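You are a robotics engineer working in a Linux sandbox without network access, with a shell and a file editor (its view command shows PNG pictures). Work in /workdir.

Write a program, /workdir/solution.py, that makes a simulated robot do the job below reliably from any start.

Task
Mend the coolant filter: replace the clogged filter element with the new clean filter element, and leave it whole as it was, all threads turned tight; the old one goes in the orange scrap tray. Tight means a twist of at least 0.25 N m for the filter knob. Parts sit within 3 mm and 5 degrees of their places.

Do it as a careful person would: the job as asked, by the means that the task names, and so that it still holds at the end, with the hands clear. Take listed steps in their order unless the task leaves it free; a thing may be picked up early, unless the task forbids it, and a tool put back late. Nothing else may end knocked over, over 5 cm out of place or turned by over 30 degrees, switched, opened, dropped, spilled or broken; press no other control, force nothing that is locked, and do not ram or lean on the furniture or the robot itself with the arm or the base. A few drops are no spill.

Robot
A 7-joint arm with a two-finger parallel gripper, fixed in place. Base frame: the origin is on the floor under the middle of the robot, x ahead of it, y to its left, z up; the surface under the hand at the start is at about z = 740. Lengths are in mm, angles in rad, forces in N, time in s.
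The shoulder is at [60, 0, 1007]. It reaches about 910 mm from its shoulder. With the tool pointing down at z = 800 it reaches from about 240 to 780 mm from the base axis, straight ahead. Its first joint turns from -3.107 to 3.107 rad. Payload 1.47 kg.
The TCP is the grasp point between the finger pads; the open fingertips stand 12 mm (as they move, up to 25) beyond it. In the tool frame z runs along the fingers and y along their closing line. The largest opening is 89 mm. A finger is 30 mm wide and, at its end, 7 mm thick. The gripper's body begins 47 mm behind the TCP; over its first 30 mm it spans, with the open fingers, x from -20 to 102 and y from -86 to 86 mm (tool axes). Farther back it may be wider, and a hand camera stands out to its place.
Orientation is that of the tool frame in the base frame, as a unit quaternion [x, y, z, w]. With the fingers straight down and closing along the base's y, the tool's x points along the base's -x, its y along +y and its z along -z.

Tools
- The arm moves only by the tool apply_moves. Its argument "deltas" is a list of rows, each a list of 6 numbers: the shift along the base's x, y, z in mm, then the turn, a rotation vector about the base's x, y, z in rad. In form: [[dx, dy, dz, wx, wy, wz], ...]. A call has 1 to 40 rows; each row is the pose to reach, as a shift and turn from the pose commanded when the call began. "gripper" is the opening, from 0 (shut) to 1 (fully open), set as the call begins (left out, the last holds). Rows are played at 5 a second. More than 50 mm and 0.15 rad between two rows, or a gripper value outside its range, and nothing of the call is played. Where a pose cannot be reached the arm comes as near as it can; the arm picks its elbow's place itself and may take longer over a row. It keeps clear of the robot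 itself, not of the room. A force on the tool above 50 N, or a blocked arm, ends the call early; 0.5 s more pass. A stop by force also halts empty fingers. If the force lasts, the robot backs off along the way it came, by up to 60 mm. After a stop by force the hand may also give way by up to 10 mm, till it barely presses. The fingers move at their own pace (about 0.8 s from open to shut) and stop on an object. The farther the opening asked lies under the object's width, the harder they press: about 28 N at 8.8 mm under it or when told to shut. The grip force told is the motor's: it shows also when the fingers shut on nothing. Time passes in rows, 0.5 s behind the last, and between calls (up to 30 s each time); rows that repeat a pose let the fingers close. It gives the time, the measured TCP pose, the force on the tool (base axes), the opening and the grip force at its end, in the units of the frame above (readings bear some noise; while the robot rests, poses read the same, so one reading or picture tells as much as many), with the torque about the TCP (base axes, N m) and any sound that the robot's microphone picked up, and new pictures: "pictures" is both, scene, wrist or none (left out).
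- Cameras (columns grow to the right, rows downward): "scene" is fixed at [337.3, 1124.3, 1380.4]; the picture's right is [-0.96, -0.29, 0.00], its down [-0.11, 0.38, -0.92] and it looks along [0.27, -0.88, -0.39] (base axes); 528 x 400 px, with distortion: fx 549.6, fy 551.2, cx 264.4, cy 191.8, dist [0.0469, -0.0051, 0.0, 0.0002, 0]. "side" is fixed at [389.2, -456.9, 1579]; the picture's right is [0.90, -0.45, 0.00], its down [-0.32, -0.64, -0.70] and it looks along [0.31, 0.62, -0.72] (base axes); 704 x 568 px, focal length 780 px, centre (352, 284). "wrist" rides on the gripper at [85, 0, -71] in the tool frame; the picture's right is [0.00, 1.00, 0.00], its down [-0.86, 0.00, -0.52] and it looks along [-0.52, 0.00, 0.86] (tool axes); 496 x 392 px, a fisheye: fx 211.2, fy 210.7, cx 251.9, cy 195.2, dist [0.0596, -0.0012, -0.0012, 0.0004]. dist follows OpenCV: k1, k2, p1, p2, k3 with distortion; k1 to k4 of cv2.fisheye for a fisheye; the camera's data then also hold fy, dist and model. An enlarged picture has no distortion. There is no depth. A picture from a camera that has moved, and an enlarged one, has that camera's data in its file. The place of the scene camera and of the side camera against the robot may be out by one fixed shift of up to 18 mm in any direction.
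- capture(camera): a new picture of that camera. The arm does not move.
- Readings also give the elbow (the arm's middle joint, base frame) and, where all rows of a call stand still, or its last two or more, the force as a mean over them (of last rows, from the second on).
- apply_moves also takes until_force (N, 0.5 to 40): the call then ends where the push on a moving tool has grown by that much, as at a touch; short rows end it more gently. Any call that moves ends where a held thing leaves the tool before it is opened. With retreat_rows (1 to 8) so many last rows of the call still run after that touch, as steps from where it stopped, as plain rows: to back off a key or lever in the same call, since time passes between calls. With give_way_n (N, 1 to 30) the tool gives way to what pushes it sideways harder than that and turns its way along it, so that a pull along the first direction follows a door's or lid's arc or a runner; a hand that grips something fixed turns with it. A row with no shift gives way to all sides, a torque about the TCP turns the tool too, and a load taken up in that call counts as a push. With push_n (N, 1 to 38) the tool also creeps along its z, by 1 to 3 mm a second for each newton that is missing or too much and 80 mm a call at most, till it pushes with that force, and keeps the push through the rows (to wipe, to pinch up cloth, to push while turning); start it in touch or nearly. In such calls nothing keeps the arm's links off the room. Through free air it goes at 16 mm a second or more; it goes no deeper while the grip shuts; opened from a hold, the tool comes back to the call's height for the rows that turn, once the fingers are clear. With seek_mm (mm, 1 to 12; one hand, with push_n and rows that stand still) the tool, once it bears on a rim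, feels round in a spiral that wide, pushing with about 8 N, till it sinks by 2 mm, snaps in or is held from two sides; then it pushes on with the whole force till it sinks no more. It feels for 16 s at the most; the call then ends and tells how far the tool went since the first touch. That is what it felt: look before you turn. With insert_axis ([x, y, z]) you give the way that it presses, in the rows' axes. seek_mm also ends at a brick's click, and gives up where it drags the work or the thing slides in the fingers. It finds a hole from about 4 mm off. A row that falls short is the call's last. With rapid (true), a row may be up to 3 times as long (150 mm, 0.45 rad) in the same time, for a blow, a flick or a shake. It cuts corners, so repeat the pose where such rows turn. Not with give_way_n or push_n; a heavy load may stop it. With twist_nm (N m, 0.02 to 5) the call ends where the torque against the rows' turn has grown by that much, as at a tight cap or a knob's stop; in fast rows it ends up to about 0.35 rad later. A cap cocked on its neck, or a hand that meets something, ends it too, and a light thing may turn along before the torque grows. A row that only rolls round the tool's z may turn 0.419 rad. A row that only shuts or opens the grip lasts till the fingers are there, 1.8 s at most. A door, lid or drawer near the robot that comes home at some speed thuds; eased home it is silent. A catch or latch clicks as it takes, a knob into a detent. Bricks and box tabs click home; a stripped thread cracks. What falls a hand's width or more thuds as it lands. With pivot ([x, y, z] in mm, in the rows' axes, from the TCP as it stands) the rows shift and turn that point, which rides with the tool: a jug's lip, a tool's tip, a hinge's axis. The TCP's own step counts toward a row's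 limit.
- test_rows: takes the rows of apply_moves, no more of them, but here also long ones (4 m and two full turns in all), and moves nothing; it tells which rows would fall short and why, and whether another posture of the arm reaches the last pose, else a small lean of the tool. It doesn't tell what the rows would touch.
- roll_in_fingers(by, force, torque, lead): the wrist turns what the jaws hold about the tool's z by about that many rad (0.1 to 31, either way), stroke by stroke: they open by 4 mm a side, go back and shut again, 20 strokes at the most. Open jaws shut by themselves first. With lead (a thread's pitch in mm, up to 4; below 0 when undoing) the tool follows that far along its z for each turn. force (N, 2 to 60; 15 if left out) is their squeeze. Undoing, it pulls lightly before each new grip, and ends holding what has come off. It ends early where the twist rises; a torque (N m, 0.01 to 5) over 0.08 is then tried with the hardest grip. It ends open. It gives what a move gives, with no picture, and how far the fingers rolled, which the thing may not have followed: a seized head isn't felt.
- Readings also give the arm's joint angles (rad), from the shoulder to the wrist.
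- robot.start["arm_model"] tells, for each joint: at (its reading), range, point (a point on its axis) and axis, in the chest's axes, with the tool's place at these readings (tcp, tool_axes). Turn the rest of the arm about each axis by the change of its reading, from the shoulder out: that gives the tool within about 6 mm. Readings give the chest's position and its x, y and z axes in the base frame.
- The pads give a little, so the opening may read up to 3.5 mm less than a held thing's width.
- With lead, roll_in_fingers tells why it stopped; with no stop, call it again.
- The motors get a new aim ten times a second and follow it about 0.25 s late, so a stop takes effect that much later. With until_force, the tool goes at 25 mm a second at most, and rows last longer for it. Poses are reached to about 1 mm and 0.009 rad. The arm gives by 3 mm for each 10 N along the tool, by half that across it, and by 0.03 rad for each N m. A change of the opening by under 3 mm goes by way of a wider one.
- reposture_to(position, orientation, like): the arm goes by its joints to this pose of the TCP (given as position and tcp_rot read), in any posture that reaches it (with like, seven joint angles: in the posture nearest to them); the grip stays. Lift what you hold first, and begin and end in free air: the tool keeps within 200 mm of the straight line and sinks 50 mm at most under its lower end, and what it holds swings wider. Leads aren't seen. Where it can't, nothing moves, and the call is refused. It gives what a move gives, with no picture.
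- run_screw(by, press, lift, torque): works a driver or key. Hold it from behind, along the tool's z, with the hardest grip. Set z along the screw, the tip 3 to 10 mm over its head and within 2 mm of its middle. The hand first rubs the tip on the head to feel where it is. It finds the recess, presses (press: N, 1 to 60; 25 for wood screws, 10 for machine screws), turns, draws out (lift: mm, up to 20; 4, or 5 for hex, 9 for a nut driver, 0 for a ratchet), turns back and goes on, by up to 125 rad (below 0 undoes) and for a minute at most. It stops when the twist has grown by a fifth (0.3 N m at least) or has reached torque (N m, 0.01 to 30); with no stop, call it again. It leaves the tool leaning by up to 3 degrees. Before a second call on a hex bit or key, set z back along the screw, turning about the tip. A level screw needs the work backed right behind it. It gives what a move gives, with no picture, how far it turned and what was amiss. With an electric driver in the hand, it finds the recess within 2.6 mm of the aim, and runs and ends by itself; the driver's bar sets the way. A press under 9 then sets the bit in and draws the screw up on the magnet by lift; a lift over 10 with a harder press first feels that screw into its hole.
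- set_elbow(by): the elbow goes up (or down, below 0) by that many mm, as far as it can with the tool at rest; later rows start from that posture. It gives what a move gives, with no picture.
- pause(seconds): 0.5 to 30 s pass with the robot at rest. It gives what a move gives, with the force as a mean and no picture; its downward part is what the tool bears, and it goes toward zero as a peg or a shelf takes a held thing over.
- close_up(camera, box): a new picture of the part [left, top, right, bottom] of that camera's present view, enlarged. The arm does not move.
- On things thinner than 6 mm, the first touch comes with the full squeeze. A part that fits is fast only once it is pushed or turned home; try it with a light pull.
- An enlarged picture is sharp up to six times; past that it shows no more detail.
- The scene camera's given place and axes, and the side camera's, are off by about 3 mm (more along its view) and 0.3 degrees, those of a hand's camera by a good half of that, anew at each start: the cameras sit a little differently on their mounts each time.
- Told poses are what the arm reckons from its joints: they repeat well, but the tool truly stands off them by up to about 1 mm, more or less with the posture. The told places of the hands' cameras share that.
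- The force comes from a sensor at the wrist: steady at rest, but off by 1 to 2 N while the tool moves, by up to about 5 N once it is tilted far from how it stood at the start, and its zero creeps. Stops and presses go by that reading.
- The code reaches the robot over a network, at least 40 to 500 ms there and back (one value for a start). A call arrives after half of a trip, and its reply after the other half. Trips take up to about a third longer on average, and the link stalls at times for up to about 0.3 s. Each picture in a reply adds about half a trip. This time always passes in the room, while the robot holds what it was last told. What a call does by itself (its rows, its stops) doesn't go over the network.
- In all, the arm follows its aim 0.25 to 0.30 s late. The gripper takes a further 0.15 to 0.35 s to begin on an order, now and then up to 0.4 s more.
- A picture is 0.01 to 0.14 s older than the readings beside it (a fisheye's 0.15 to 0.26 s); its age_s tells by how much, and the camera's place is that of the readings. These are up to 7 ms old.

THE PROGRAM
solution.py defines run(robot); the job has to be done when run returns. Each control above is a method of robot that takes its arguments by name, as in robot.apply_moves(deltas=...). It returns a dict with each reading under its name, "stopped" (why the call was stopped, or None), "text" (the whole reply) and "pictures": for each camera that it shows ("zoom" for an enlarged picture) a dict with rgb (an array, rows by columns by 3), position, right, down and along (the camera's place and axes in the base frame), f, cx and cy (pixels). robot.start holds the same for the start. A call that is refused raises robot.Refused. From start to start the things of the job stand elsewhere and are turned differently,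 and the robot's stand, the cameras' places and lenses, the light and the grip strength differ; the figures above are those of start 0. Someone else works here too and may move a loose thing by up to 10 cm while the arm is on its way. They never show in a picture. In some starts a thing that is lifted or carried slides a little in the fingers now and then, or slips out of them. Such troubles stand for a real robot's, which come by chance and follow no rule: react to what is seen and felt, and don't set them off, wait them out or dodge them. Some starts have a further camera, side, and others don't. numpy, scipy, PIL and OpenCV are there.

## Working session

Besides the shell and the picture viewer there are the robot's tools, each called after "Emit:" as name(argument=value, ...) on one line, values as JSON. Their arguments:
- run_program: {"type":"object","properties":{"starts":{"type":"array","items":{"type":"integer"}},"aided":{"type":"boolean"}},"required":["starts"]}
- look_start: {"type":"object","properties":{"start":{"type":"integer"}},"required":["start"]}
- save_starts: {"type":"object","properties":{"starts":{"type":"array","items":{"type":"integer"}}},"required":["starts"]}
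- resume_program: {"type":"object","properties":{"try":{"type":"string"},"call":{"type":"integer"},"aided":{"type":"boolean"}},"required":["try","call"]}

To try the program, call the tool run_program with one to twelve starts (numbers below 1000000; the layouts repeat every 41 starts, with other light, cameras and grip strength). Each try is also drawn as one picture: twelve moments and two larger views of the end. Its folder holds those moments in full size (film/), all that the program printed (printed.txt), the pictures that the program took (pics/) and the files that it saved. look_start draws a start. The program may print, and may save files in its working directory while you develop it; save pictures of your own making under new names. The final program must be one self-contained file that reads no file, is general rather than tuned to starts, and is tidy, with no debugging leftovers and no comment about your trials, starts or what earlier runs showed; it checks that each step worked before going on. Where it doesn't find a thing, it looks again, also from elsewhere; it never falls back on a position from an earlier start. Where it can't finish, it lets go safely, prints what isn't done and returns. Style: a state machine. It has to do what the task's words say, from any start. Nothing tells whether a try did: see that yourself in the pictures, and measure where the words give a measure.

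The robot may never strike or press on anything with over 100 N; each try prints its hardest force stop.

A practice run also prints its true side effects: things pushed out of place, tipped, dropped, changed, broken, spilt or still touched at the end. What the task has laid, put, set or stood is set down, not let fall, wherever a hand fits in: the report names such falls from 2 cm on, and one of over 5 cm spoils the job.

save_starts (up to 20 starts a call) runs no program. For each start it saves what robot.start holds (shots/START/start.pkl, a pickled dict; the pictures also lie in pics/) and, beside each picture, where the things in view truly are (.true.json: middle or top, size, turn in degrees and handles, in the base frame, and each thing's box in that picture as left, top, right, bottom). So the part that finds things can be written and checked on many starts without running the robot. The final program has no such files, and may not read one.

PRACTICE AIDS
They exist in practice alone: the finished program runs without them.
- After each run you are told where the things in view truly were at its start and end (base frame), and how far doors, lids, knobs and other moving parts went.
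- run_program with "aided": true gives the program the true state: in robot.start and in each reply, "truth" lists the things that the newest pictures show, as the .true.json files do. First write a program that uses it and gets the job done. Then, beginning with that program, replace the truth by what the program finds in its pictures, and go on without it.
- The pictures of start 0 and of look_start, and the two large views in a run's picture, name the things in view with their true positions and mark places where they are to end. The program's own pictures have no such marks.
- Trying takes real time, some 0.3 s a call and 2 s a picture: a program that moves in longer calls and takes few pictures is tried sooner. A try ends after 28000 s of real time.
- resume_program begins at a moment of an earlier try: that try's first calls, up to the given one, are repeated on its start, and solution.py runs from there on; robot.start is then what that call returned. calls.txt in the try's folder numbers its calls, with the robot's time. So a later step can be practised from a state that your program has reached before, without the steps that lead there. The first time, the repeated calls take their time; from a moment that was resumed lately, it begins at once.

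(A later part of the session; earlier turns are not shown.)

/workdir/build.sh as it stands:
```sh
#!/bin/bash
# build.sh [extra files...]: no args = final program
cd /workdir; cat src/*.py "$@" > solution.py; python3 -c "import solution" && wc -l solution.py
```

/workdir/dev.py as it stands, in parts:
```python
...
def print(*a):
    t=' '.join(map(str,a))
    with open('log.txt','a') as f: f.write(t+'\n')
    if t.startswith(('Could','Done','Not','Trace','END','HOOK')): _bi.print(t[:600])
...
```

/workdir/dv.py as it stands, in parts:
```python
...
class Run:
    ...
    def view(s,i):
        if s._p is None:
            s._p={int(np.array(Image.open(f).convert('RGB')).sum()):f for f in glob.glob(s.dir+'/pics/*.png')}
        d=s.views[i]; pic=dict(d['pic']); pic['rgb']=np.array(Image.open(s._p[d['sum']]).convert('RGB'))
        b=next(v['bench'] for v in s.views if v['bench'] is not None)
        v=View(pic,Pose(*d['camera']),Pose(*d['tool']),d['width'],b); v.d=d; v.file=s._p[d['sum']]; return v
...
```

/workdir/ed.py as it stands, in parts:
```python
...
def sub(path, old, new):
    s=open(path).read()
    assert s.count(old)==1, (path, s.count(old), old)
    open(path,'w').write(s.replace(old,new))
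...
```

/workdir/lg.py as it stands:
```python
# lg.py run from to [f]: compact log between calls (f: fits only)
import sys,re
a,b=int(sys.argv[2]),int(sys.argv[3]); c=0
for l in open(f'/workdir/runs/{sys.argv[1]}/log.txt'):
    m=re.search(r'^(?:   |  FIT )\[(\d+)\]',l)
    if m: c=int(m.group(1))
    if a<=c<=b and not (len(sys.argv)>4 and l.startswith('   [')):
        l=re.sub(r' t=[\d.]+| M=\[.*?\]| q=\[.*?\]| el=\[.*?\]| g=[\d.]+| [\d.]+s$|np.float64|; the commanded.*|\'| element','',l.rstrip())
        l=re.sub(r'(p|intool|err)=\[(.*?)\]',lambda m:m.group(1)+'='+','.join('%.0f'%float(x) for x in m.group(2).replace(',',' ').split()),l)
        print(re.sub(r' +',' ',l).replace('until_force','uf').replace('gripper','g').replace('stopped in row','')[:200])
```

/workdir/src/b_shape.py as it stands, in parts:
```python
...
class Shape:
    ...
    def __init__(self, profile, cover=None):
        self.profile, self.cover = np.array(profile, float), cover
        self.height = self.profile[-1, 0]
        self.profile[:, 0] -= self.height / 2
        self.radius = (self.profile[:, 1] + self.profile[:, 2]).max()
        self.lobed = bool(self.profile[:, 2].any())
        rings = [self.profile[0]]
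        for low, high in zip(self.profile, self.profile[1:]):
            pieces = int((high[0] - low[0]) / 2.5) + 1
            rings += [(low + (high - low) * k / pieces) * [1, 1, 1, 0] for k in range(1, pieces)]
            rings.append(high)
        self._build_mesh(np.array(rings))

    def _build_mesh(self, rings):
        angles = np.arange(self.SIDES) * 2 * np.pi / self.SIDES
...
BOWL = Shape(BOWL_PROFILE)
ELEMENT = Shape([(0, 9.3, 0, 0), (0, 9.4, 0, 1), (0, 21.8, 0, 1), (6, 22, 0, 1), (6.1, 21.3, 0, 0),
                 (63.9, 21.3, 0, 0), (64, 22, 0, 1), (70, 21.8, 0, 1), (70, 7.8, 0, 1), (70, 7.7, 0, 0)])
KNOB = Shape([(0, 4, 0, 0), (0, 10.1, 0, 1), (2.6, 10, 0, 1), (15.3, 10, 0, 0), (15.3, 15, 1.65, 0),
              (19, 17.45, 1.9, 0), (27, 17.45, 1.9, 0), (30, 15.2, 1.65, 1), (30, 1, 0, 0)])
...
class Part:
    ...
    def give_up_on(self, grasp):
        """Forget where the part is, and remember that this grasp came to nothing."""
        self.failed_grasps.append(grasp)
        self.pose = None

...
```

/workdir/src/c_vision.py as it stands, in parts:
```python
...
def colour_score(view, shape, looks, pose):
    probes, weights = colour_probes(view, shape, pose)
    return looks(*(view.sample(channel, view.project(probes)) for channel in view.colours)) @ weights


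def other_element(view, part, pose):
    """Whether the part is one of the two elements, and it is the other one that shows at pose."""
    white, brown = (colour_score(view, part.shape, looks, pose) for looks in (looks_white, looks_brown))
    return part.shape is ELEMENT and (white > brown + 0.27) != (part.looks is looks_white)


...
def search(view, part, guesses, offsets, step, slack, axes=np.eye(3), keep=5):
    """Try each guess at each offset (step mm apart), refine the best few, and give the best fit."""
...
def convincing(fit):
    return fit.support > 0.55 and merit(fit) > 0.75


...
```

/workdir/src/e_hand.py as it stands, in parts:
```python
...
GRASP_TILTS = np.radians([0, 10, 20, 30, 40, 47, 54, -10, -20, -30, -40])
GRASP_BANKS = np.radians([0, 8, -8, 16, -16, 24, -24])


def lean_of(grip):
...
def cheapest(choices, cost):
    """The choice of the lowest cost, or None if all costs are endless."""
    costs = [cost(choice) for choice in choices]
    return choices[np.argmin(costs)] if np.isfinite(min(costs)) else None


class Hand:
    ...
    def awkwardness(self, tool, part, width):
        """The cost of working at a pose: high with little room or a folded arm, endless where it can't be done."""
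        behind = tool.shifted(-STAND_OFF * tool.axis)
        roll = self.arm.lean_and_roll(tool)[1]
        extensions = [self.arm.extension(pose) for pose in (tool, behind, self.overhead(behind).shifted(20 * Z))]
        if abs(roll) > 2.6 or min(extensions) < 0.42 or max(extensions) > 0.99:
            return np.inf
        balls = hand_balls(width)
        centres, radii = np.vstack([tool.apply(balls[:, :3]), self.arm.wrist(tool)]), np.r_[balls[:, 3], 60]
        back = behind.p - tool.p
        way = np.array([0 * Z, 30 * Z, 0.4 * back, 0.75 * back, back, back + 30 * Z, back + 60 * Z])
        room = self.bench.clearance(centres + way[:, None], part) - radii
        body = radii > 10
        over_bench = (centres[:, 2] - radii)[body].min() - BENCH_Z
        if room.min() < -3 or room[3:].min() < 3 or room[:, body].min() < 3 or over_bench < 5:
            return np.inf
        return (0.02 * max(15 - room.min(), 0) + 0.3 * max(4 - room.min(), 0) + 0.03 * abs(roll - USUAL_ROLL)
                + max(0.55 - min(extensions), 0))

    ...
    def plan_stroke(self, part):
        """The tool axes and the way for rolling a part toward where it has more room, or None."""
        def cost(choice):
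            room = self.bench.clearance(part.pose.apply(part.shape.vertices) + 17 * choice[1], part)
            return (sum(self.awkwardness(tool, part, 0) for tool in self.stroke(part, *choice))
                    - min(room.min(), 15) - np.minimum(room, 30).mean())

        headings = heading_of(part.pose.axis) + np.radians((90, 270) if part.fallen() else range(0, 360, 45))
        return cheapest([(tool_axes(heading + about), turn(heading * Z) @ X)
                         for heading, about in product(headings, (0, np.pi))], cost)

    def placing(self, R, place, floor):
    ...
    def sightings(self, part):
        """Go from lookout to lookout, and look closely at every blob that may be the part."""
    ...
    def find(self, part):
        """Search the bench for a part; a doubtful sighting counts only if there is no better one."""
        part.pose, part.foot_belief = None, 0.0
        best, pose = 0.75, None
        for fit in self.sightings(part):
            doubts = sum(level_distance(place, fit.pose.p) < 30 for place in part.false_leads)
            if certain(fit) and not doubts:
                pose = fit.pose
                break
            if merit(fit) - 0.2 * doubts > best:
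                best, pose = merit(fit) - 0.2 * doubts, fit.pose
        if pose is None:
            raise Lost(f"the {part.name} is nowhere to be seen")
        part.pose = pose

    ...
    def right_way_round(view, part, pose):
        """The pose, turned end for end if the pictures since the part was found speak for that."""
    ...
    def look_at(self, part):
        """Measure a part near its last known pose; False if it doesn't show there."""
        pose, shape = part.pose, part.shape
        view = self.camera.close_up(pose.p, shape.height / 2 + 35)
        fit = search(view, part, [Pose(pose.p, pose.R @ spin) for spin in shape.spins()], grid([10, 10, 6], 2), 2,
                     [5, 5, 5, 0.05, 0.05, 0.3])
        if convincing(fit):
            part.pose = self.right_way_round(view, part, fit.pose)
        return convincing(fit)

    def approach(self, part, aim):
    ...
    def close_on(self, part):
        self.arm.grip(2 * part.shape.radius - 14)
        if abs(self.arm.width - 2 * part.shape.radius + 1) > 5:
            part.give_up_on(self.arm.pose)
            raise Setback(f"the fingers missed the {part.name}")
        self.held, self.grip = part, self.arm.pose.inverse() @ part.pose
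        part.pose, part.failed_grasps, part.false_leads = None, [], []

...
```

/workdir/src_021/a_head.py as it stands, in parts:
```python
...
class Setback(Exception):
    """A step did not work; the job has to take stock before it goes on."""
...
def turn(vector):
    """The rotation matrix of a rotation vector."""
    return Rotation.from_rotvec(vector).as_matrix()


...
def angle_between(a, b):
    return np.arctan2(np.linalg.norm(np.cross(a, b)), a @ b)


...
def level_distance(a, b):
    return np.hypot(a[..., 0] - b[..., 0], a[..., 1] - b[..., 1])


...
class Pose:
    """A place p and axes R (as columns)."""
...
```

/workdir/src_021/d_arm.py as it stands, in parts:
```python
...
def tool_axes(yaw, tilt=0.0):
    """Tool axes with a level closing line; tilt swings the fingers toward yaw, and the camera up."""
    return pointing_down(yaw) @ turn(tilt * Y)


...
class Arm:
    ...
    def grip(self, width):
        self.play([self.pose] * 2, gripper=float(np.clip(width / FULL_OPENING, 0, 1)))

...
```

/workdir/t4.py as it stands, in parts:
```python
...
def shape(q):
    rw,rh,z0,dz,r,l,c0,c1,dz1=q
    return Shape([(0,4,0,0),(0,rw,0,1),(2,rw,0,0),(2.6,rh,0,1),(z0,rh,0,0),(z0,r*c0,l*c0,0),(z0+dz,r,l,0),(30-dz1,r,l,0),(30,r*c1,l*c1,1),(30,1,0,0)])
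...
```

View /workdir/runs/022_start94/film.png

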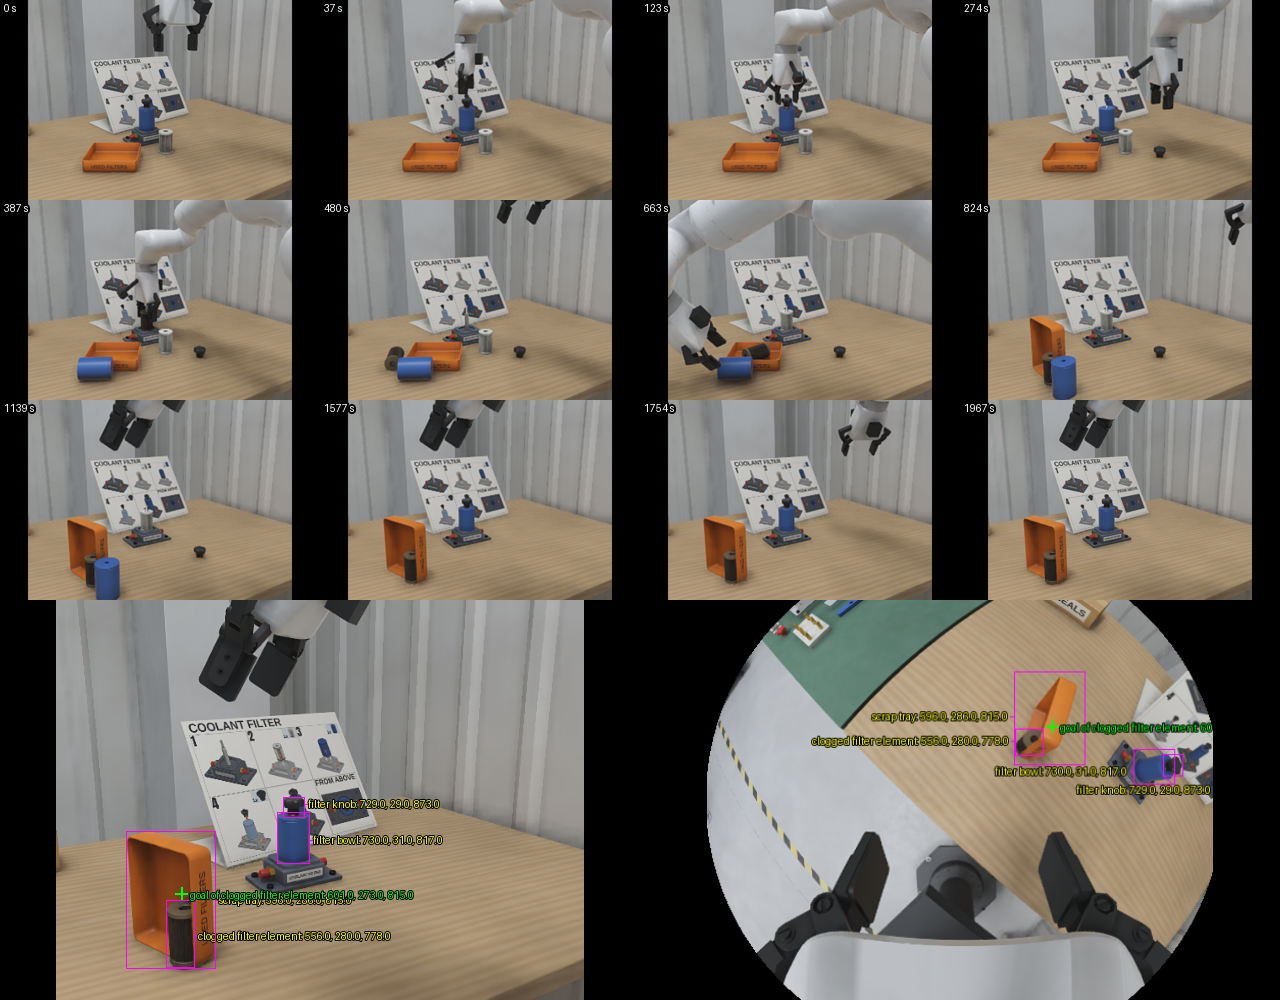

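```bash
cd /workdir && python3 lg.py 022_start94 231 262; echo; python3 lg.py 022_start99 152 192 | cut -c1-190
```

```text
 FIT [231] clean n=1 p=731,31,812 ax=[ 0. -0. 1.] tilt=0.1 sup=0.77 col=0.71 intool=-0,0,85 lean=-1.0 err=-0,1,1 ttilt=0
== FIT_BOWL call=231
 [232] 2 p=730,32,921 F=[-0.9, -0.5, -0.9] w=65.6 q7=-1.581
 [233] 12 {g: (0.74)} p=561,323,932 F=[-1.6, 0.1, -1.2] w=65.6 q7=-0.239
 [234] 6 {g: (0.74)} p=561,322,828 F=[-1.8, 0.3, -1.3] w=65.6 q7=-0.152
 FIT [235] bowl n=1 p=566,271,768 ax=[0.46 0.89 0. ] tilt=90.0 sup=0.77 col=0.58 intool=-5,1,80 lean=59.7 err=0,1,1 ttilt=90
 [236] 6 p=561,323,932 F=[-1.5, 0.4, -1.1] w=65.6 q7=-0.243
 [237] 15 {g: (0.74)} p=515,222,931 F=[-0.7, -0.7, -1.5] w=65.6 q7=-2.786
 [238] 6 {g: (0.74)} p=515,222,818 F=[-0.6, -0.8, -1.3] w=65.6 q7=-3.056
 FIT [239] bowl n=1 p=565,269,767 ax=[-0.47 -0.88 -0. ] tilt=90.2 sup=0.94 col=0.99 intool=3,-0,86 lean=-42.9 err=0,-1,-0 ttilt=90
 [240] 2 p=522,229,808 F=[-1.1, -0.7, -1.5] w=65.6 q7=-3.037
 [241] 12 {uf: 6} p=550,252,781 F=[-0.6, -0.4, -1.7] w=65.6 q7=-2.864
 FIT [242] bowl n=1 p=565,269,767 ax=[-0.47 -0.88 -0.01] tilt=90.3 sup=0.78 col=0.94 intool=4,-0,26 lean=-43.0 err=0,-1,0 ttilt=90
 [243] 2 {g: 0.47} p=550,252,782 F=[-0.7, -1.6, 1.5] w=57.6 q7=-2.866
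 [244] 6 {uf: 18} p=549,253,790 F=[-0.9, -0.8, -4.9] w=57.6 q7=-2.85
 [245] 9 p=549,253,931 F=[-0.8, -0.7, -4.8] w=57.6 q7=-2.604
 FIT [246] bowl n=3 p=565,270,916 ax=[-0.47 -0.88 -0.01] tilt=90.3 sup=0.83 col=0.94 intool=4,-1,27 lean=-43.1 err=-0,-1,0 ttilt=90
 [247] 12 p=480,287,1055 F=[-1.2, -0.6, -4.2] w=57.6 q7=-1.562
 [248] reposture_to {position: [480.8479321123401, 287.0283368994886, 1057.0], like: [0.598780585645973, 0.2, 0.0, 1.7, 0.0, 1.3, -1.5013231592106728], orientation: [0.4975260518732325, 0.867449034645
 [249] 10 p=493,294,944 F=[-1.3, -0.2, -4.6] w=57.2 q7=-0.956
 [250] 2 p=493,295,943 F=[-1.6, -0.4, -4.9] w=57.2 q7=-0.955
 [252] 7 p=493,294,843 F=[-1.6, -0.1, -4.7] w=57.2 q7=-0.813
 FIT [253] bowl n=3 p=500,281,821 ax=[-0. 0.01 1. ] tilt=0.5 sup=0.74 col=0.71 intool=4,-1,27 lean=-42.6 err=-0,-0,1 ttilt=1
 [254] 10 {uf: 5} p=493,293,809 F=[-1.3, -0.5, -4.7] w=56.8 q7=-0.761
 [255] 14 {uf: 3} p=493,293,804 F=[-1.1, -0.5, -1.6] w=56.8 q7=-0.756  7: TOUCH
 [256] 11 {uf: 3} p=493,293,804 F=[-1.0, -0.3, -1.4] w=56.8 q7=-0.757  4: TOUCH
 [257] 2 {g: 0.88} p=493,293,804 F=[-1.3, -0.2, -1.6] w=78.1 q7=-0.749
 [258] 7 p=473,328,848 F=[-1.1, -0.1, -1.9] w=78.1 q7=-0.778
 FIT [259] bowl n=1 p=499,281,781 ax=[-0. 0. 1.] tilt=0.2 sup=0.83 col=0.88 intool=6,-1,86 lean=-42.6 err=0,0,0 ttilt=0
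 [260] 5 p=473,328,923 F=[-1.8, -0.3, -1.6] w=78.1 q7=-0.878
 [261] 9 {g: (0.88)} p=500,282,921 F=[-1.2, -0.5, -1.1] w=78.1 q7=-1.412
 [262] 5 {g: (0.88)} p=500,282,874 F=[-0.7, 0.1, 2.4] w=80.7 q7=-1.401

 [152] 2 {uf: 15} p=354,275,1096 F=[0.5, -0.2, 0.2] w=88.8 q7=-0.129
== SCRAP_ELEMENT call=152
 [153] 10 {g: 1.0} p=454,36,1146 F=[0.1, -0.2, 0.2] w=88.8 q7=0.028
 [154] 2 {g: 1.0} p=454,36,1146 F=[0.2, 0.1, 0.2] w=88.8 q7=0.028
 TRAY (array([664., 288., 744.]), 90) ([665.0, 284.0, 744.0], -92.0)
 FIT [156] clogged n=25 p=684,392,760 ax=[1. 0.05 0.01] tilt=89.5 sup=0.82 col=0.69 intool=26,-333,466 lean=120.7 err=-0,5,-2 ttilt=90
 FIT [157] clogged n=25 p=488,-524,762 ax=[ 1. -0.01 -0.01] tilt=90.4 sup=0.45 col=0.07 intool=-215,559,320 lean=121.6 err=-196,-911,0 ttilt=90
 FIT [157] clogged n=206 p=490,-478,804 ax=[-1. 0.05 0.02] tilt=88.6 sup=0.50 col=0.07 intool=-188,514,287 lean=-57.4 err=-194,-865,42 ttilt=90
 FIT [158] clogged n=25 p=543,38,779 ax=[-0.01 -0. 1. ] tilt=0.8 sup=0.21 col=0.25 intool=-114,6,360 lean=30.4 err=-141,-349,17 ttilt=90
 FIT [158] clogged n=206 p=532,37,779 ax=[-0.16 0.05 0.99] tilt=9.6 sup=0.24 col=0.18 intool=-123,6,355 lean=22.4 err=-152,-350,17 ttilt=90
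 FIT [159] clogged n=25 p=629,630,762 ax=[ 1. 0.06 -0.04] tilt=92.3 sup=0.30 col=-0.01 intool=-1,-576,448 lean=123.5 err=-55,243,-0 ttilt=90
 FIT [159] clogged n=206 p=613,536,836 ax=[ 0.94 -0.26 0.21] tilt=78.1 sup=0.37 col=0.00 intool=17,-483,372 lean=108.5 err=-71,149,74 ttilt=90
 FIT [160] clogged n=25 p=353,-171,762 ax=[0.86 0.51 0.01] tilt=89.4 sup=0.02 col=0.12 intool=-301,195,267 lean=120.5 err=-331,-558,0 ttilt=90
 FIT [160] clogged n=206 p=373,-126,867 ax=[-0.82 -0.55 0.17] tilt=80.4 sup=0.03 col=0.14 intool=-226,152,190 lean=-47.9 err=-311,-513,105 ttilt=90
 FIT [161] clogged n=25 p=693,229,761 ax=[-0.13 0.99 0.05] tilt=86.9 sup=0.28 col=0.13 intool=20,-170,463 lean=-0.7 err=9,-158,-1 ttilt=90
 FIT [161] clogged n=206 p=699,187,779 ax=[ 0.89 -0.01 0.46] tilt=62.8 sup=0.37 col=0.17 intool=32,-129,448 lean=93.9 err=15,-200,17 ttilt=90
 [162] 10 {g: 1.0} p=585,-161,1056 F=[-0.1, 0.1, 0.3] w=88.8 q7=0.038
 [163] 2 {g: 1.0} p=585,-160,1056 F=[-0.2, 0.0, 0.1] w=88.8 q7=0.038
 TRAY (array([664., 288., 744.]), 90) ([665.0, 284.0, 744.0], -92.0)
 FIT [165] clogged n=25 p=682,387,763 ax=[1. 0.03 0.01] tilt=89.2 sup=0.67 col=0.68 intool=-207,-552,219 lean=120.1 err=-2,0,1 ttilt=90
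 FIT [165] clogged n=206 p=682,381,767 ax=[1. 0.02 0.03] tilt=88.2 sup=0.67 col=0.65 intool=-203,-547,217 lean=119.1 err=-2,-6,5 ttilt=90
 FIT [166] clogged n=25 p=492,-540,763 ax=[-0.91 0.41 -0. ] tilt=90.1 sup=0.33 col=0.01 intool=-132,390,262 lean=-59.2 err=-192,-927,1 ttilt=90
 FIT [166] clogged n=206 p=500,-519,773 ax=[-0.97 0.16 0.18] tilt=79.7 sup=0.30 col=0.08 intool=-126,368,254 lean=-48.6 err=-184,-906,11 ttilt=90
 FIT [167] clogged n=25 p=732,224,764 ax=[ 0.3 0.95 -0.02] tilt=91.3 sup=0.29 col=0.11 intool=-125,-411,267 lean=-177.4 err=48,-163,2 ttilt=90
 FIT [167] clogged n=206 p=676,112,869 ax=[ 0.91 -0.12 0.39] tilt=66.8 sup=0.28 col=0.38 intool=-89,-287,166 lean=97.5 err=-8,-275,107 ttilt=90
 FIT [168] clogged n=25 p=610,-251,762 ax=[-1. 0.08 -0.02] tilt=91.4 sup=0.04 col=0.15 intool=-108,80,279 lean=-60.4 err=-74,-638,-0 ttilt=90
 FIT [168] clogged n=206 p=590,-260,773 ax=[0.99 0. 0.14] tilt=81.8 sup=0.04 col=0.13 intool=-117,94,261 lean=112.4 err=-94,-647,11 ttilt=90
 FIT [169] clogged n=25 p=557,165,775 ax=[-0. -0.01 1. ] tilt=0.8 sup=0.68 col=0.39 intool=-248,-303,179 lean=31.2 err=-127,-222,13 ttilt=90
 [170] 22 {g: (0.74)} p=557,165,921 F=[0.2, 0.3, 0.2] w=65.7 q7=-1.656
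 [171] 5 {g: (0.74)} p=556,164,861 F=[0.2, 0.0, 0.4] w=65.7 q7=-1.651
 FIT [172] clogged n=1 p=558,165,776 ax=[ 0. -0. 1.] tilt=0.1 sup=0.86 col=-0.02 intool=-0,1,85 lean=-0.0 err=-126,-222,14 ttilt=90
 [173] 2 p=557,165,845 F=[0.2, 0.0, 0.2] w=65.7 q7=-1.649
 [174] 12 {uf: 6} p=558,164,801 F=[0.4, -0.4, 0.2] w=65.7 q7=-1.662
 FIT [175] clogged n=1 p=557,165,775 ax=[ 0. -0.01 1. ] tilt=0.5 sup=0.86 col=0.04 intool=1,-0,25 lean=-0.5 err=-127,-222,13 ttilt=90
 [176] 2 {g: 0.34} p=558,164,801 F=[0.1, -0.1, 0.2] w=42.8 q7=-1.662
 [177] 6 {uf: 18} p=557,165,811 F=[0.0, -0.1, -0.2] w=42.8 q7=-1.66
 [178] 8 p=557,165,941 F=[-0.1, 0.0, -0.1] w=42.8 q7=-1.662
 FIT [179] clogged n=3 p=557,165,915 ax=[ 0. -0.01 1. ] tilt=0.7 sup=0.81 col=0.19 intool=1,-0,26 lean=-0.6 err=-127,-222,153 ttilt=90
 [180] 10 p=664,288,941 F=[-0.1, -0.1, 0.0] w=42.8 q7=-1.611
 [181] 2 p=664,288,941 F=[0.1, 0.0, -0.4] w=42.8 q7=-1.621
 TRAY (array([664., 284., 744.]), 85) ([665.0, 284.0, 744.0], -92.0)
 [183] 7 p=664,288,850 F=[0.1, 0.2, -0.3] w=42.8 q7=-1.614
 TRAY (array([664., 284., 744.]), 90) ([665.0, 284.0, 744.0], -92.0)
 [185] 2 p=665,288,844 F=[0.3, 0.3, -0.4] w=42.8 q7=-1.614
 FIT [186] clogged n=3 p=664,288,819 ax=[ 0. -0. 1.] tilt=0.1 sup=0.82 col=0.14 intool=0,-0,26 lean=-0.5 err=-20,-99,57 ttilt=90
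 [187] 10 {uf: 5} p=664,288,810 F=[-0.2, -0.1, -0.2] w=42.8 q7=-1.628
 [188] 14 {uf: 3} p=664,288,805 F=[0.2, 0.0, 0.4] w=42.8 q7=-1.627  6: TOUCH
 [189] 11 {uf: 3} p=665,288,805 F=[0.0, 0.1, 0.7] w=42.8 q7=-1.627  4: TOUCH
 [190] 2 {g: 0.74} p=665,288,805 F=[-0.2, 0.0, 0.2] w=65.7 q7=-1.627
 [191] 7 p=664,288,865 F=[0.0, 0.3, 0.1] w=65.7 q7=-1.627
 FIT [192] clogged n=1 p=664,288,779 ax=[-0. 0. 1.] tilt=0.1 sup=0.85 col=-0.02 intool=1,-0,86 lean=-0.3 err=-20,-99,17 ttilt=90
== FIT_ELEMENT call=192
```

```bash
cd /workdir && cat show.py dv.py | head -80
```

```text
# show.py run out call call ... : the fits drawn on the pictures of these calls
import sys; from dv import *
r=Run(sys.argv[1]); ims=[]
for c in map(int,sys.argv[3:]):
    c=min((d["call"] for d in r.views),key=lambda k:abs(k-c)); v=r.at(c); fs=[f for f in r.fits if f['call']==c]
    fs=sorted(fs,key=lambda f:-f['sup']-.4*f['col'])[:1]
    im=draw(v,[(PARTS[f['part']].shape,Pose(f['p'],f['R'])) for f in fs],2)
    k=560/im.shape[1]; im=cv2.resize(im,None,fx=k,fy=k,interpolation=cv2.INTER_AREA)
    cv2.putText(im,f"{c} "+' '.join(f"{f['part']} {f['sup']:.2f} {f['col']:.2f}" for f in fs),(4,16),0,0.55,(255,255,0),1); ims.append(im)
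sheet(ims,sys.argv[2],min(3,len(ims)))
import json,glob,numpy as np,cv2
from PIL import Image
src=''.join(open(f).read() for f in sorted(glob.glob('/workdir/src/[a-c]_*.py')))
exec(src)
def campose(d): return Pose(d['position'],Rotation.from_matrix(np.array([d['right'],d['down'],d['along']]).T).as_matrix())
MOUNT=Pose([85.2,0.2,-70.1],Rotation.from_matrix(np.array([[0,1,0],[-0.8553,0,-0.5181],[-0.5181,0,0.8553]]).T).as_matrix())
def load(png,width=89,corr=None):
    d=json.load(open(png[:-4]+'.json')); d['rgb']=np.array(Image.open(png).convert('RGB'))
    c=campose(d); tool=c@MOUNT.inverse()
    return View(d,c if corr is None else c@corr,tool,width,np.array([165,135,100.]))
def draw(view,items,S=2):
    im=cv2.resize((255*(view.rgb/255)**0.7).astype(np.uint8),None,fx=S,fy=S,interpolation=cv2.INTER_CUBIC)
    for shape,pose in items:
        _,px,_=view.lines(shape,pose)
        for u in px: cv2.circle(im,tuple(np.rint(((u+0.5)*S-0.5)*16).astype(int)),22,(0,255,0),-1,cv2.LINE_AA,4)
    return im
def sheet(ims,out,cols):
    h=max(i.shape[0] for i in ims);w=max(i.shape[1] for i in ims)
    M=np.zeros((h*((len(ims)+cols-1)//cols),w*cols,3),np.uint8)
    for k,i in enumerate(ims): M[k//cols*h:k//cols*h+i.shape[0],k%cols*w:k%cols*w+i.shape[1]]=i
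    Image.fromarray(M).save(out)
knob=Part('knob',KNOB,looks_black,858,-3); bowl=Part('bowl',BOWL,looks_blue); whole=Part('filter',BOWL_UNDER_KNOB,looks_blue); new=Part('clean element',ELEMENT,looks_white); old=Part('clogged element',ELEMENT,looks_brown)
PARTS={p.name:p for p in (knob,bowl,whole,new,old)}
np.set_printoptions(precision=2,suppress=True,linewidth=200)
def crop(view,items,size=500):
    im=draw(view,items,3); px=np.concatenate([view.project(p.apply(s.vertices)) for s,p in items])*3
    c=(px.min(0)+px.max(0))/2; h=int((px.max(0)-px.min(0)).max()*1.15)
    return cv2.resize(cv2.getRectSubPix(im,(h,h),tuple(c)),(size,size),interpolation=cv2.INTER_AREA)


import pickle,os
class Run:
    def __init__(s,n):
        s.dir=sorted(glob.glob('/workdir/runs/'+(n if isinstance(n,str) else '%03d_*'%n)))[0]; s.views,s.fits=pickle.load(open(s.dir+'/log.pkl','rb')); s._p=None
    def view(s,i):
        if s._p is None:
            s._p={int(np.array(Image.open(f).convert('RGB')).sum()):f for f in glob.glob(s.dir+'/pics/*.png')}
        d=s.views[i]; pic=dict(d['pic']); pic['rgb']=np.array(Image.open(s._p[d['sum']]).convert('RGB'))
        b=next(v['bench'] for v in s.views if v['bench'] is not None)
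        v=View(pic,Pose(*d['camera']),Pose(*d['tool']),d['width'],b); v.d=d; v.file=s._p[d['sum']]; return v
    def at(s,call): return s.view(next(i for i,d in enumerate(s.views) if d['call']==call))
```

```bash
cd /workdir && cat > t16.py <<'E'
import re,glob,collections,numpy as np
W=collections.defaultdict(list)
for f in sorted(glob.glob('runs/0[12]*/log.txt')):
    L=open(f).read().split('\n')
    for i,l in enumerate(L):
        m=re.search(r"\[(\d+)\] t=[\d.]+ 2 \{'gripper': (0\.47|0\.34|0\.28)\}.* w=([\d.]+)",l)
        if m: W[m.group(2)].append((float(m.group(3)),f.split('/')[1],int(m.group(1))))
for k,v in W.items():
    v.sort(); w=np.array([a[0] for a in v]); print(k,len(v),np.percentile(w,[0,2,10,50,90,98,100])); print(v[-14:])
E
python3 t16.py; cat t15.py | head -40
```

```text
0.28 281 [35.   35.82 36.3  36.8  37.2  37.3  37.4 ]
[(37.3, '017_start14', 371), (37.3, '020_start14', 201), (37.3, '020_start14', 225), (37.3, '020_start14', 248), (37.3, '020_start14', 290), (37.3, '020_start16', 210), (37.3, '020_start16', 232), (37.3, '020_start16', 254), (37.3, '020_start16', 297), (37.3, '021_start85', 276), (37.3, '021_start85', 299), (37.4, '021_start89', 220), (37.4, '021_start89', 248), (37.4, '021_start89', 271)]
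0.47 269 [41.2 42.  54.  55.  56.  56.2 57.6]
[(56.1, '022_start94', 66), (56.2, '013_start41', 53), (56.2, '013_start41', 142), (56.2, '017_start41', 66), (56.2, '019_start41', 66), (56.2, '019_start41', 162), (56.2, '019_start48', 170), (56.2, '021_start82', 66), (56.2, '021_start82', 114), (56.2, '021_start86', 66), (56.2, '021_start86', 86), (56.2, '021_start86', 177), (56.2, '021_start90', 66), (57.6, '022_start94', 243)]
0.34 310 [29.9 30.  42.4 43.3 44.1 44.1 48.8]
[(44.1, '020_start48', 163), (44.1, '020_start8', 87), (44.1, '021_start88', 139), (44.1, '021_start88', 162), (44.1, '021_start90', 88), (44.1, '022_start101', 142), (44.1, '022_start96', 124), (44.1, '022_start96', 148), (44.1, '022_start98', 87), (44.1, '022_start98', 149), (44.1, '022_start98', 171), (45.2, '021_start90', 108), (45.3, '021_start84', 147), (48.8, '021_start84', 116)]
from dv import *
import sys
from multiprocessing import Pool
def one(d):
    r=Run(d[5:]); out=[]
    for i,x in enumerate(r.views):
        if x['pic'].get('model')!='fisheye' or 'orange scrap tray' not in x['truth'] or len(out)>14: continue
        v=r.view(i); t=x['truth']['orange scrap tray']; load=None
        if x['width']<62:
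            f=[f for f in r.fits if f['call']<x['call']][-1]; g=Pose(*r.views[f['view']]['tool']).inverse()@Pose(f['p'],f['R']); load=(v.tool@g).apply(PARTS[f['part']].shape.vertices)
        if x['camera'][0][2]<1120 and level_distance(v.tool.p,np.array(t['top']))>60: continue
        p=fit_tray(v,load); out.append((999 if p is None else round(float(level_distance(p.p,np.array(t['top'])))),d[5:],x['call'],round(x['camera'][0][2])))
    return out
o=sorted(sum(Pool(2).map(one,sorted(sum((glob.glob('runs/%s*'%p) for p in sys.argv[1:]),[]))),[]))
print(len(o),[e for e in o if 9<e[0]<999],[e for e in o if e[0]==999 and not 1150<e[3]<1210])
```

```bash
cd /workdir && cat > t17.py <<'E'
from dv import *
import sys
from multiprocessing import Pool
def one(d):
    try: r=Run(d[5:])
    except Exception: return []
    out=[]
    for f in r.fits:
        if 'element' not in f['part'] or f['sup']<0.55 or f['sup']+.4*f['col']<.75: continue
        x=r.views[f['view']]; T=x['truth']
        who=[n for n in ('clean filter element','clogged filter element') if n in T and np.linalg.norm(f['p']-T[n]['centre'])<12]
        if len(who)!=1: continue
        dist=np.linalg.norm(f['p']-x['camera'][0])
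        if dist>260 or x['width']<50: continue
        v=r.view(f['view']); P=Pose(f['p'],f['R'])
        w,b=(colour_score(v,ELEMENT,l,P) for l in (looks_white,looks_brown))
        out.append((who[0][:5],round(w-b,2),round(w,2),round(b,2),round(dist),round(np.degrees(angle_between(P.axis,Z))),d[5:],f['call']))
    return out
o=sum(Pool(2).map(one,sorted(sum((glob.glob('runs/%s*'%p) for p in sys.argv[1:]),[]))),[])
pickle.dump(o,open('v/t17.pkl','wb'))
for k in ('clean','clogg'):
    s=sorted([e for e in o if e[0]==k],key=lambda e:e[1]*(1 if k=='clean' else -1))
    print(k,len(s),np.percentile([e[1] for e in s],[0,1,5,50,95,99,100]))
    for e in s[:14]: print('  ',*e)
E
time timeout 560 python3 t17.py 020 021 022
```

```text
clean 175 [0.32 0.42 0.66 0.93 1.11 1.25 1.25]
   clean 0.32 0.61 0.29 184 0 021_start88 178
   clean 0.36 0.62 0.26 131 0 022_start99 211
   clean 0.44 0.71 0.27 180 0 020_start9 191
   clean 0.5 0.78 0.29 171 0 022_start99 297
   clean 0.51 0.68 0.17 178 0 021_start86 169
   clean 0.52 0.83 0.31 125 0 020_start16 109
   clean 0.57 0.73 0.16 134 0 021_start85 136
   clean 0.58 0.79 0.21 174 0 022_start98 163
   clean 0.65 0.81 0.16 123 0 022_start98 148
   clean 0.66 0.7 0.03 180 0 020_start12 142
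   clean 0.66 0.82 0.16 176 1 020_start16 106
   clean 0.66 0.94 0.28 127 0 021_start86 150
   clean 0.66 0.7 0.04 176 0 022_start98 189
   clean 0.67 0.67 -0.0 191 0 020_start0 150
clogg 141 [-1.11 -1.05 -1.   -0.6  -0.17  0.02  0.11]
   clogg 0.11 0.66 0.55 165 90 020_start9 142
   clogg 0.06 0.57 0.51 172 90 022_start97 167
   clogg -0.03 0.53 0.56 174 89 022_start100 140
   clogg -0.12 0.54 0.67 164 90 020_start9 122
   clogg -0.14 0.55 0.69 126 90 022_start100 120
   clogg -0.14 0.44 0.59 173 90 022_start97 147
   clogg -0.15 0.08 0.23 127 91 022_start96 123
   clogg -0.17 0.41 0.58 116 90 020_start9 125
   clogg -0.19 0.4 0.59 172 89 022_start100 117
   clogg -0.2 0.42 0.63 166 90 020_start7 134
   clogg -0.2 0.4 0.6 165 90 021_start84 142
   clogg -0.22 0.33 0.55 172 91 021_start86 143
   clogg -0.22 0.43 0.64 181 90 022_start95 139
   clogg -0.23 0.34 0.56 197 90 022_start98 107
real	0m19.938s
user	0m35.435s
sys	0m1.235s
```

```bash
cd /workdir && cp -r src src_022 && cat ed.py && cat > e1.py <<'E'
from ed import *
sub(B,"""        self._build_mesh(np.array(rings))
""","""        self._build_mesh(np.array(rings))
        self.girth = np.ptp(self.vertices[:, 1])
""")
sub(C,'''def other_element(view, part, pose):
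    """Whether the part is one of the two elements, and it is the other one that shows at pose."""
    white, brown = (colour_score(view, part.shape, looks, pose) for looks in (looks_white, looks_brown))
    return part.shape is ELEMENT and (white > brown + 0.27) != (part.looks is looks_white)
''','''def other_element(view, part, pose, margin=0.0):
    """Whether the part is one of the two elements, and it is the other one that shows at pose."""
    white, brown = (colour_score(view, part.shape, looks, pose) for looks in (looks_white, looks_brown))
    cleanness = white - brown - 0.27
    return part.shape is ELEMENT and (-cleanness if part.looks is looks_white else cleanness) > margin
''')
sub(E,'''        if convincing(fit):
            part.pose = self.right_way_round(view, part, fit.pose)
        return convincing(fit)
''','''        if not convincing(fit) or other_element(view, part, fit.pose, margin=0.25):
            return False
        part.pose = self.right_way_round(view, part, fit.pose)
        return True
''')
sub(E,'''        best, pose = 0.75, None
        for fit in self.sightings(part):
            doubts = sum(level_distance(place, fit.pose.p) < 30 for place in part.false_leads)
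''','''        unlikely = part.false_leads + [other.pose.p for other in self.bench.parts if other.pose is not None]
        best, pose = 0.75, None
        for fit in self.sightings(part):
            doubts = sum(np.linalg.norm((place - fit.pose.p) * [1, 1, 0.5]) < 27 for place in unlikely)
''')
sub(E,'''        self.arm.grip(2 * part.shape.radius - 14)
        if abs(self.arm.width - 2 * part.shape.radius + 1) > 5:
            part.give_up_on(self.arm.pose)
            raise Setback(f"the fingers missed the {part.name}")
''','''        self.arm.grip(2 * part.shape.radius - 14)
        if not -5.5 < self.arm.width - part.shape.girth < 0.7:
            part.give_up_on(self.arm.pose)
            self.arm.grip(part.shape.girth + 25)
            raise Setback(f"the fingers have not closed on the {part.name}, or on more than it")
''')
sub(E,'''        return cheapest([(tool_axes(heading + about), turn(heading * Z) @ X)
                         for heading, about in product(headings, (0, np.pi))], cost)
''','''        return cheapest([(tool_axes(heading + about) @ turn(bank * X), turn(heading * Z) @ X)
                         for heading, about, bank in product(headings, (0, np.pi), STROKE_BANKS)], cost)
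''')
sub(E,'''                    - min(room.min(), 15) - np.minimum(room, 30).mean())
''','''                    + abs(choice[0][2, 1]) - min(room.min(), 15) - np.minimum(room, 30).mean())
''')
sub(E,'''GRASP_BANKS = np.radians([0, 8, -8, 16, -16, 24, -24])
''','''GRASP_BANKS = np.radians([0, 8, -8, 16, -16, 24, -24])
STROKE_BANKS = np.radians([0, 15, -15, 30, -30])
''')
sub(E,"if room.min() < -3 or","if room.min() < -1.5 or")
E
python3 e1.py && grep -n "def plan_stroke" -A14 src/e_hand.py; python3 -c "
from dv import *
print(KNOB.girth,BOWL.girth,ELEMENT.girth)"; grep -c "roll_clear\|push_n': 4" runs/022_*/log.txt
```

```text
import os; os.chdir('/workdir')
A,B,C,D,E,F=('src/'+n+'.py' for n in ('a_head','b_shape','c_vision','d_arm','e_hand','f_job'))
def sub(path, old, new):
    s=open(path).read()
    assert s.count(old)==1, (path, s.count(old), old)
    open(path,'w').write(s.replace(old,new))
def between(path, a, b, new):
    s=open(path).read(); assert s.count(a)==1,(a,s.count(a)); i=s.index(a); j=s.index(b,i+1) if b else len(s)
    open(path,'w').write(s[:i]+new+s[j:])
172:    def plan_stroke(self, part):
173-        """The tool axes and the way for rolling a part toward where it has more room, or None."""
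174-        def cost(choice):
175-            room = self.bench.clearance(part.pose.apply(part.shape.vertices) + 17 * choice[1], part)
176-            return (sum(self.awkwardness(tool, part, 0) for tool in self.stroke(part, *choice))
177-                    + abs(choice[0][2, 1]) - min(room.min(), 15) - np.minimum(room, 30).mean())
178-
179-        headings = heading_of(part.pose.axis) + np.radians((90, 270) if part.fallen() else range(0, 360, 45))
180-        return cheapest([(tool_axes(heading + about) @ turn(bank * X), turn(heading * Z) @ X)
181-                         for heading, about, bank in product(headings, (0, np.pi), STROKE_BANKS)], cost)
182-
183-    def placing(self, R, place, floor):
184-        """The tool pose near axes R that rests the held part on floor, squarely on an end or on its side."""
185-        axis = R @ self.grip.axis
186-        square = Z * np.sign(axis[2]) if abs(axis[2]) > 0.7 else unit(at_height(axis, 0))
37.35633381497765 56.0 44.0
runs/022_start100/log.txt:0
runs/022_start101/log.txt:0
runs/022_start94/log.txt:1
runs/022_start95/log.txt:0
runs/022_start96/log.txt:0
runs/022_start97/log.txt:0
runs/022_start98/log.txt:1
runs/022_start99/log.txt:1
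```

```bash
cd /workdir && cat > e1.py <<'E'
from ed import *
sub(E,'''        unlikely = part.false_leads + [other.pose.p for other in self.bench.parts if other.pose is not None]
''','''        twins = [other.pose.p for other in self.bench.parts if other.shape is part.shape and other.pose is not None]
''')
sub(E,'''sum(np.linalg.norm((place - fit.pose.p) * [1, 1, 0.5]) < 27 for place in unlikely)''','''sum(level_distance(place, fit.pose.p) < 30 for place in part.false_leads + twins)''')
E
python3 e1.py && ./build.sh dev.py h_wall.py
```

```text
1749 solution.py
```

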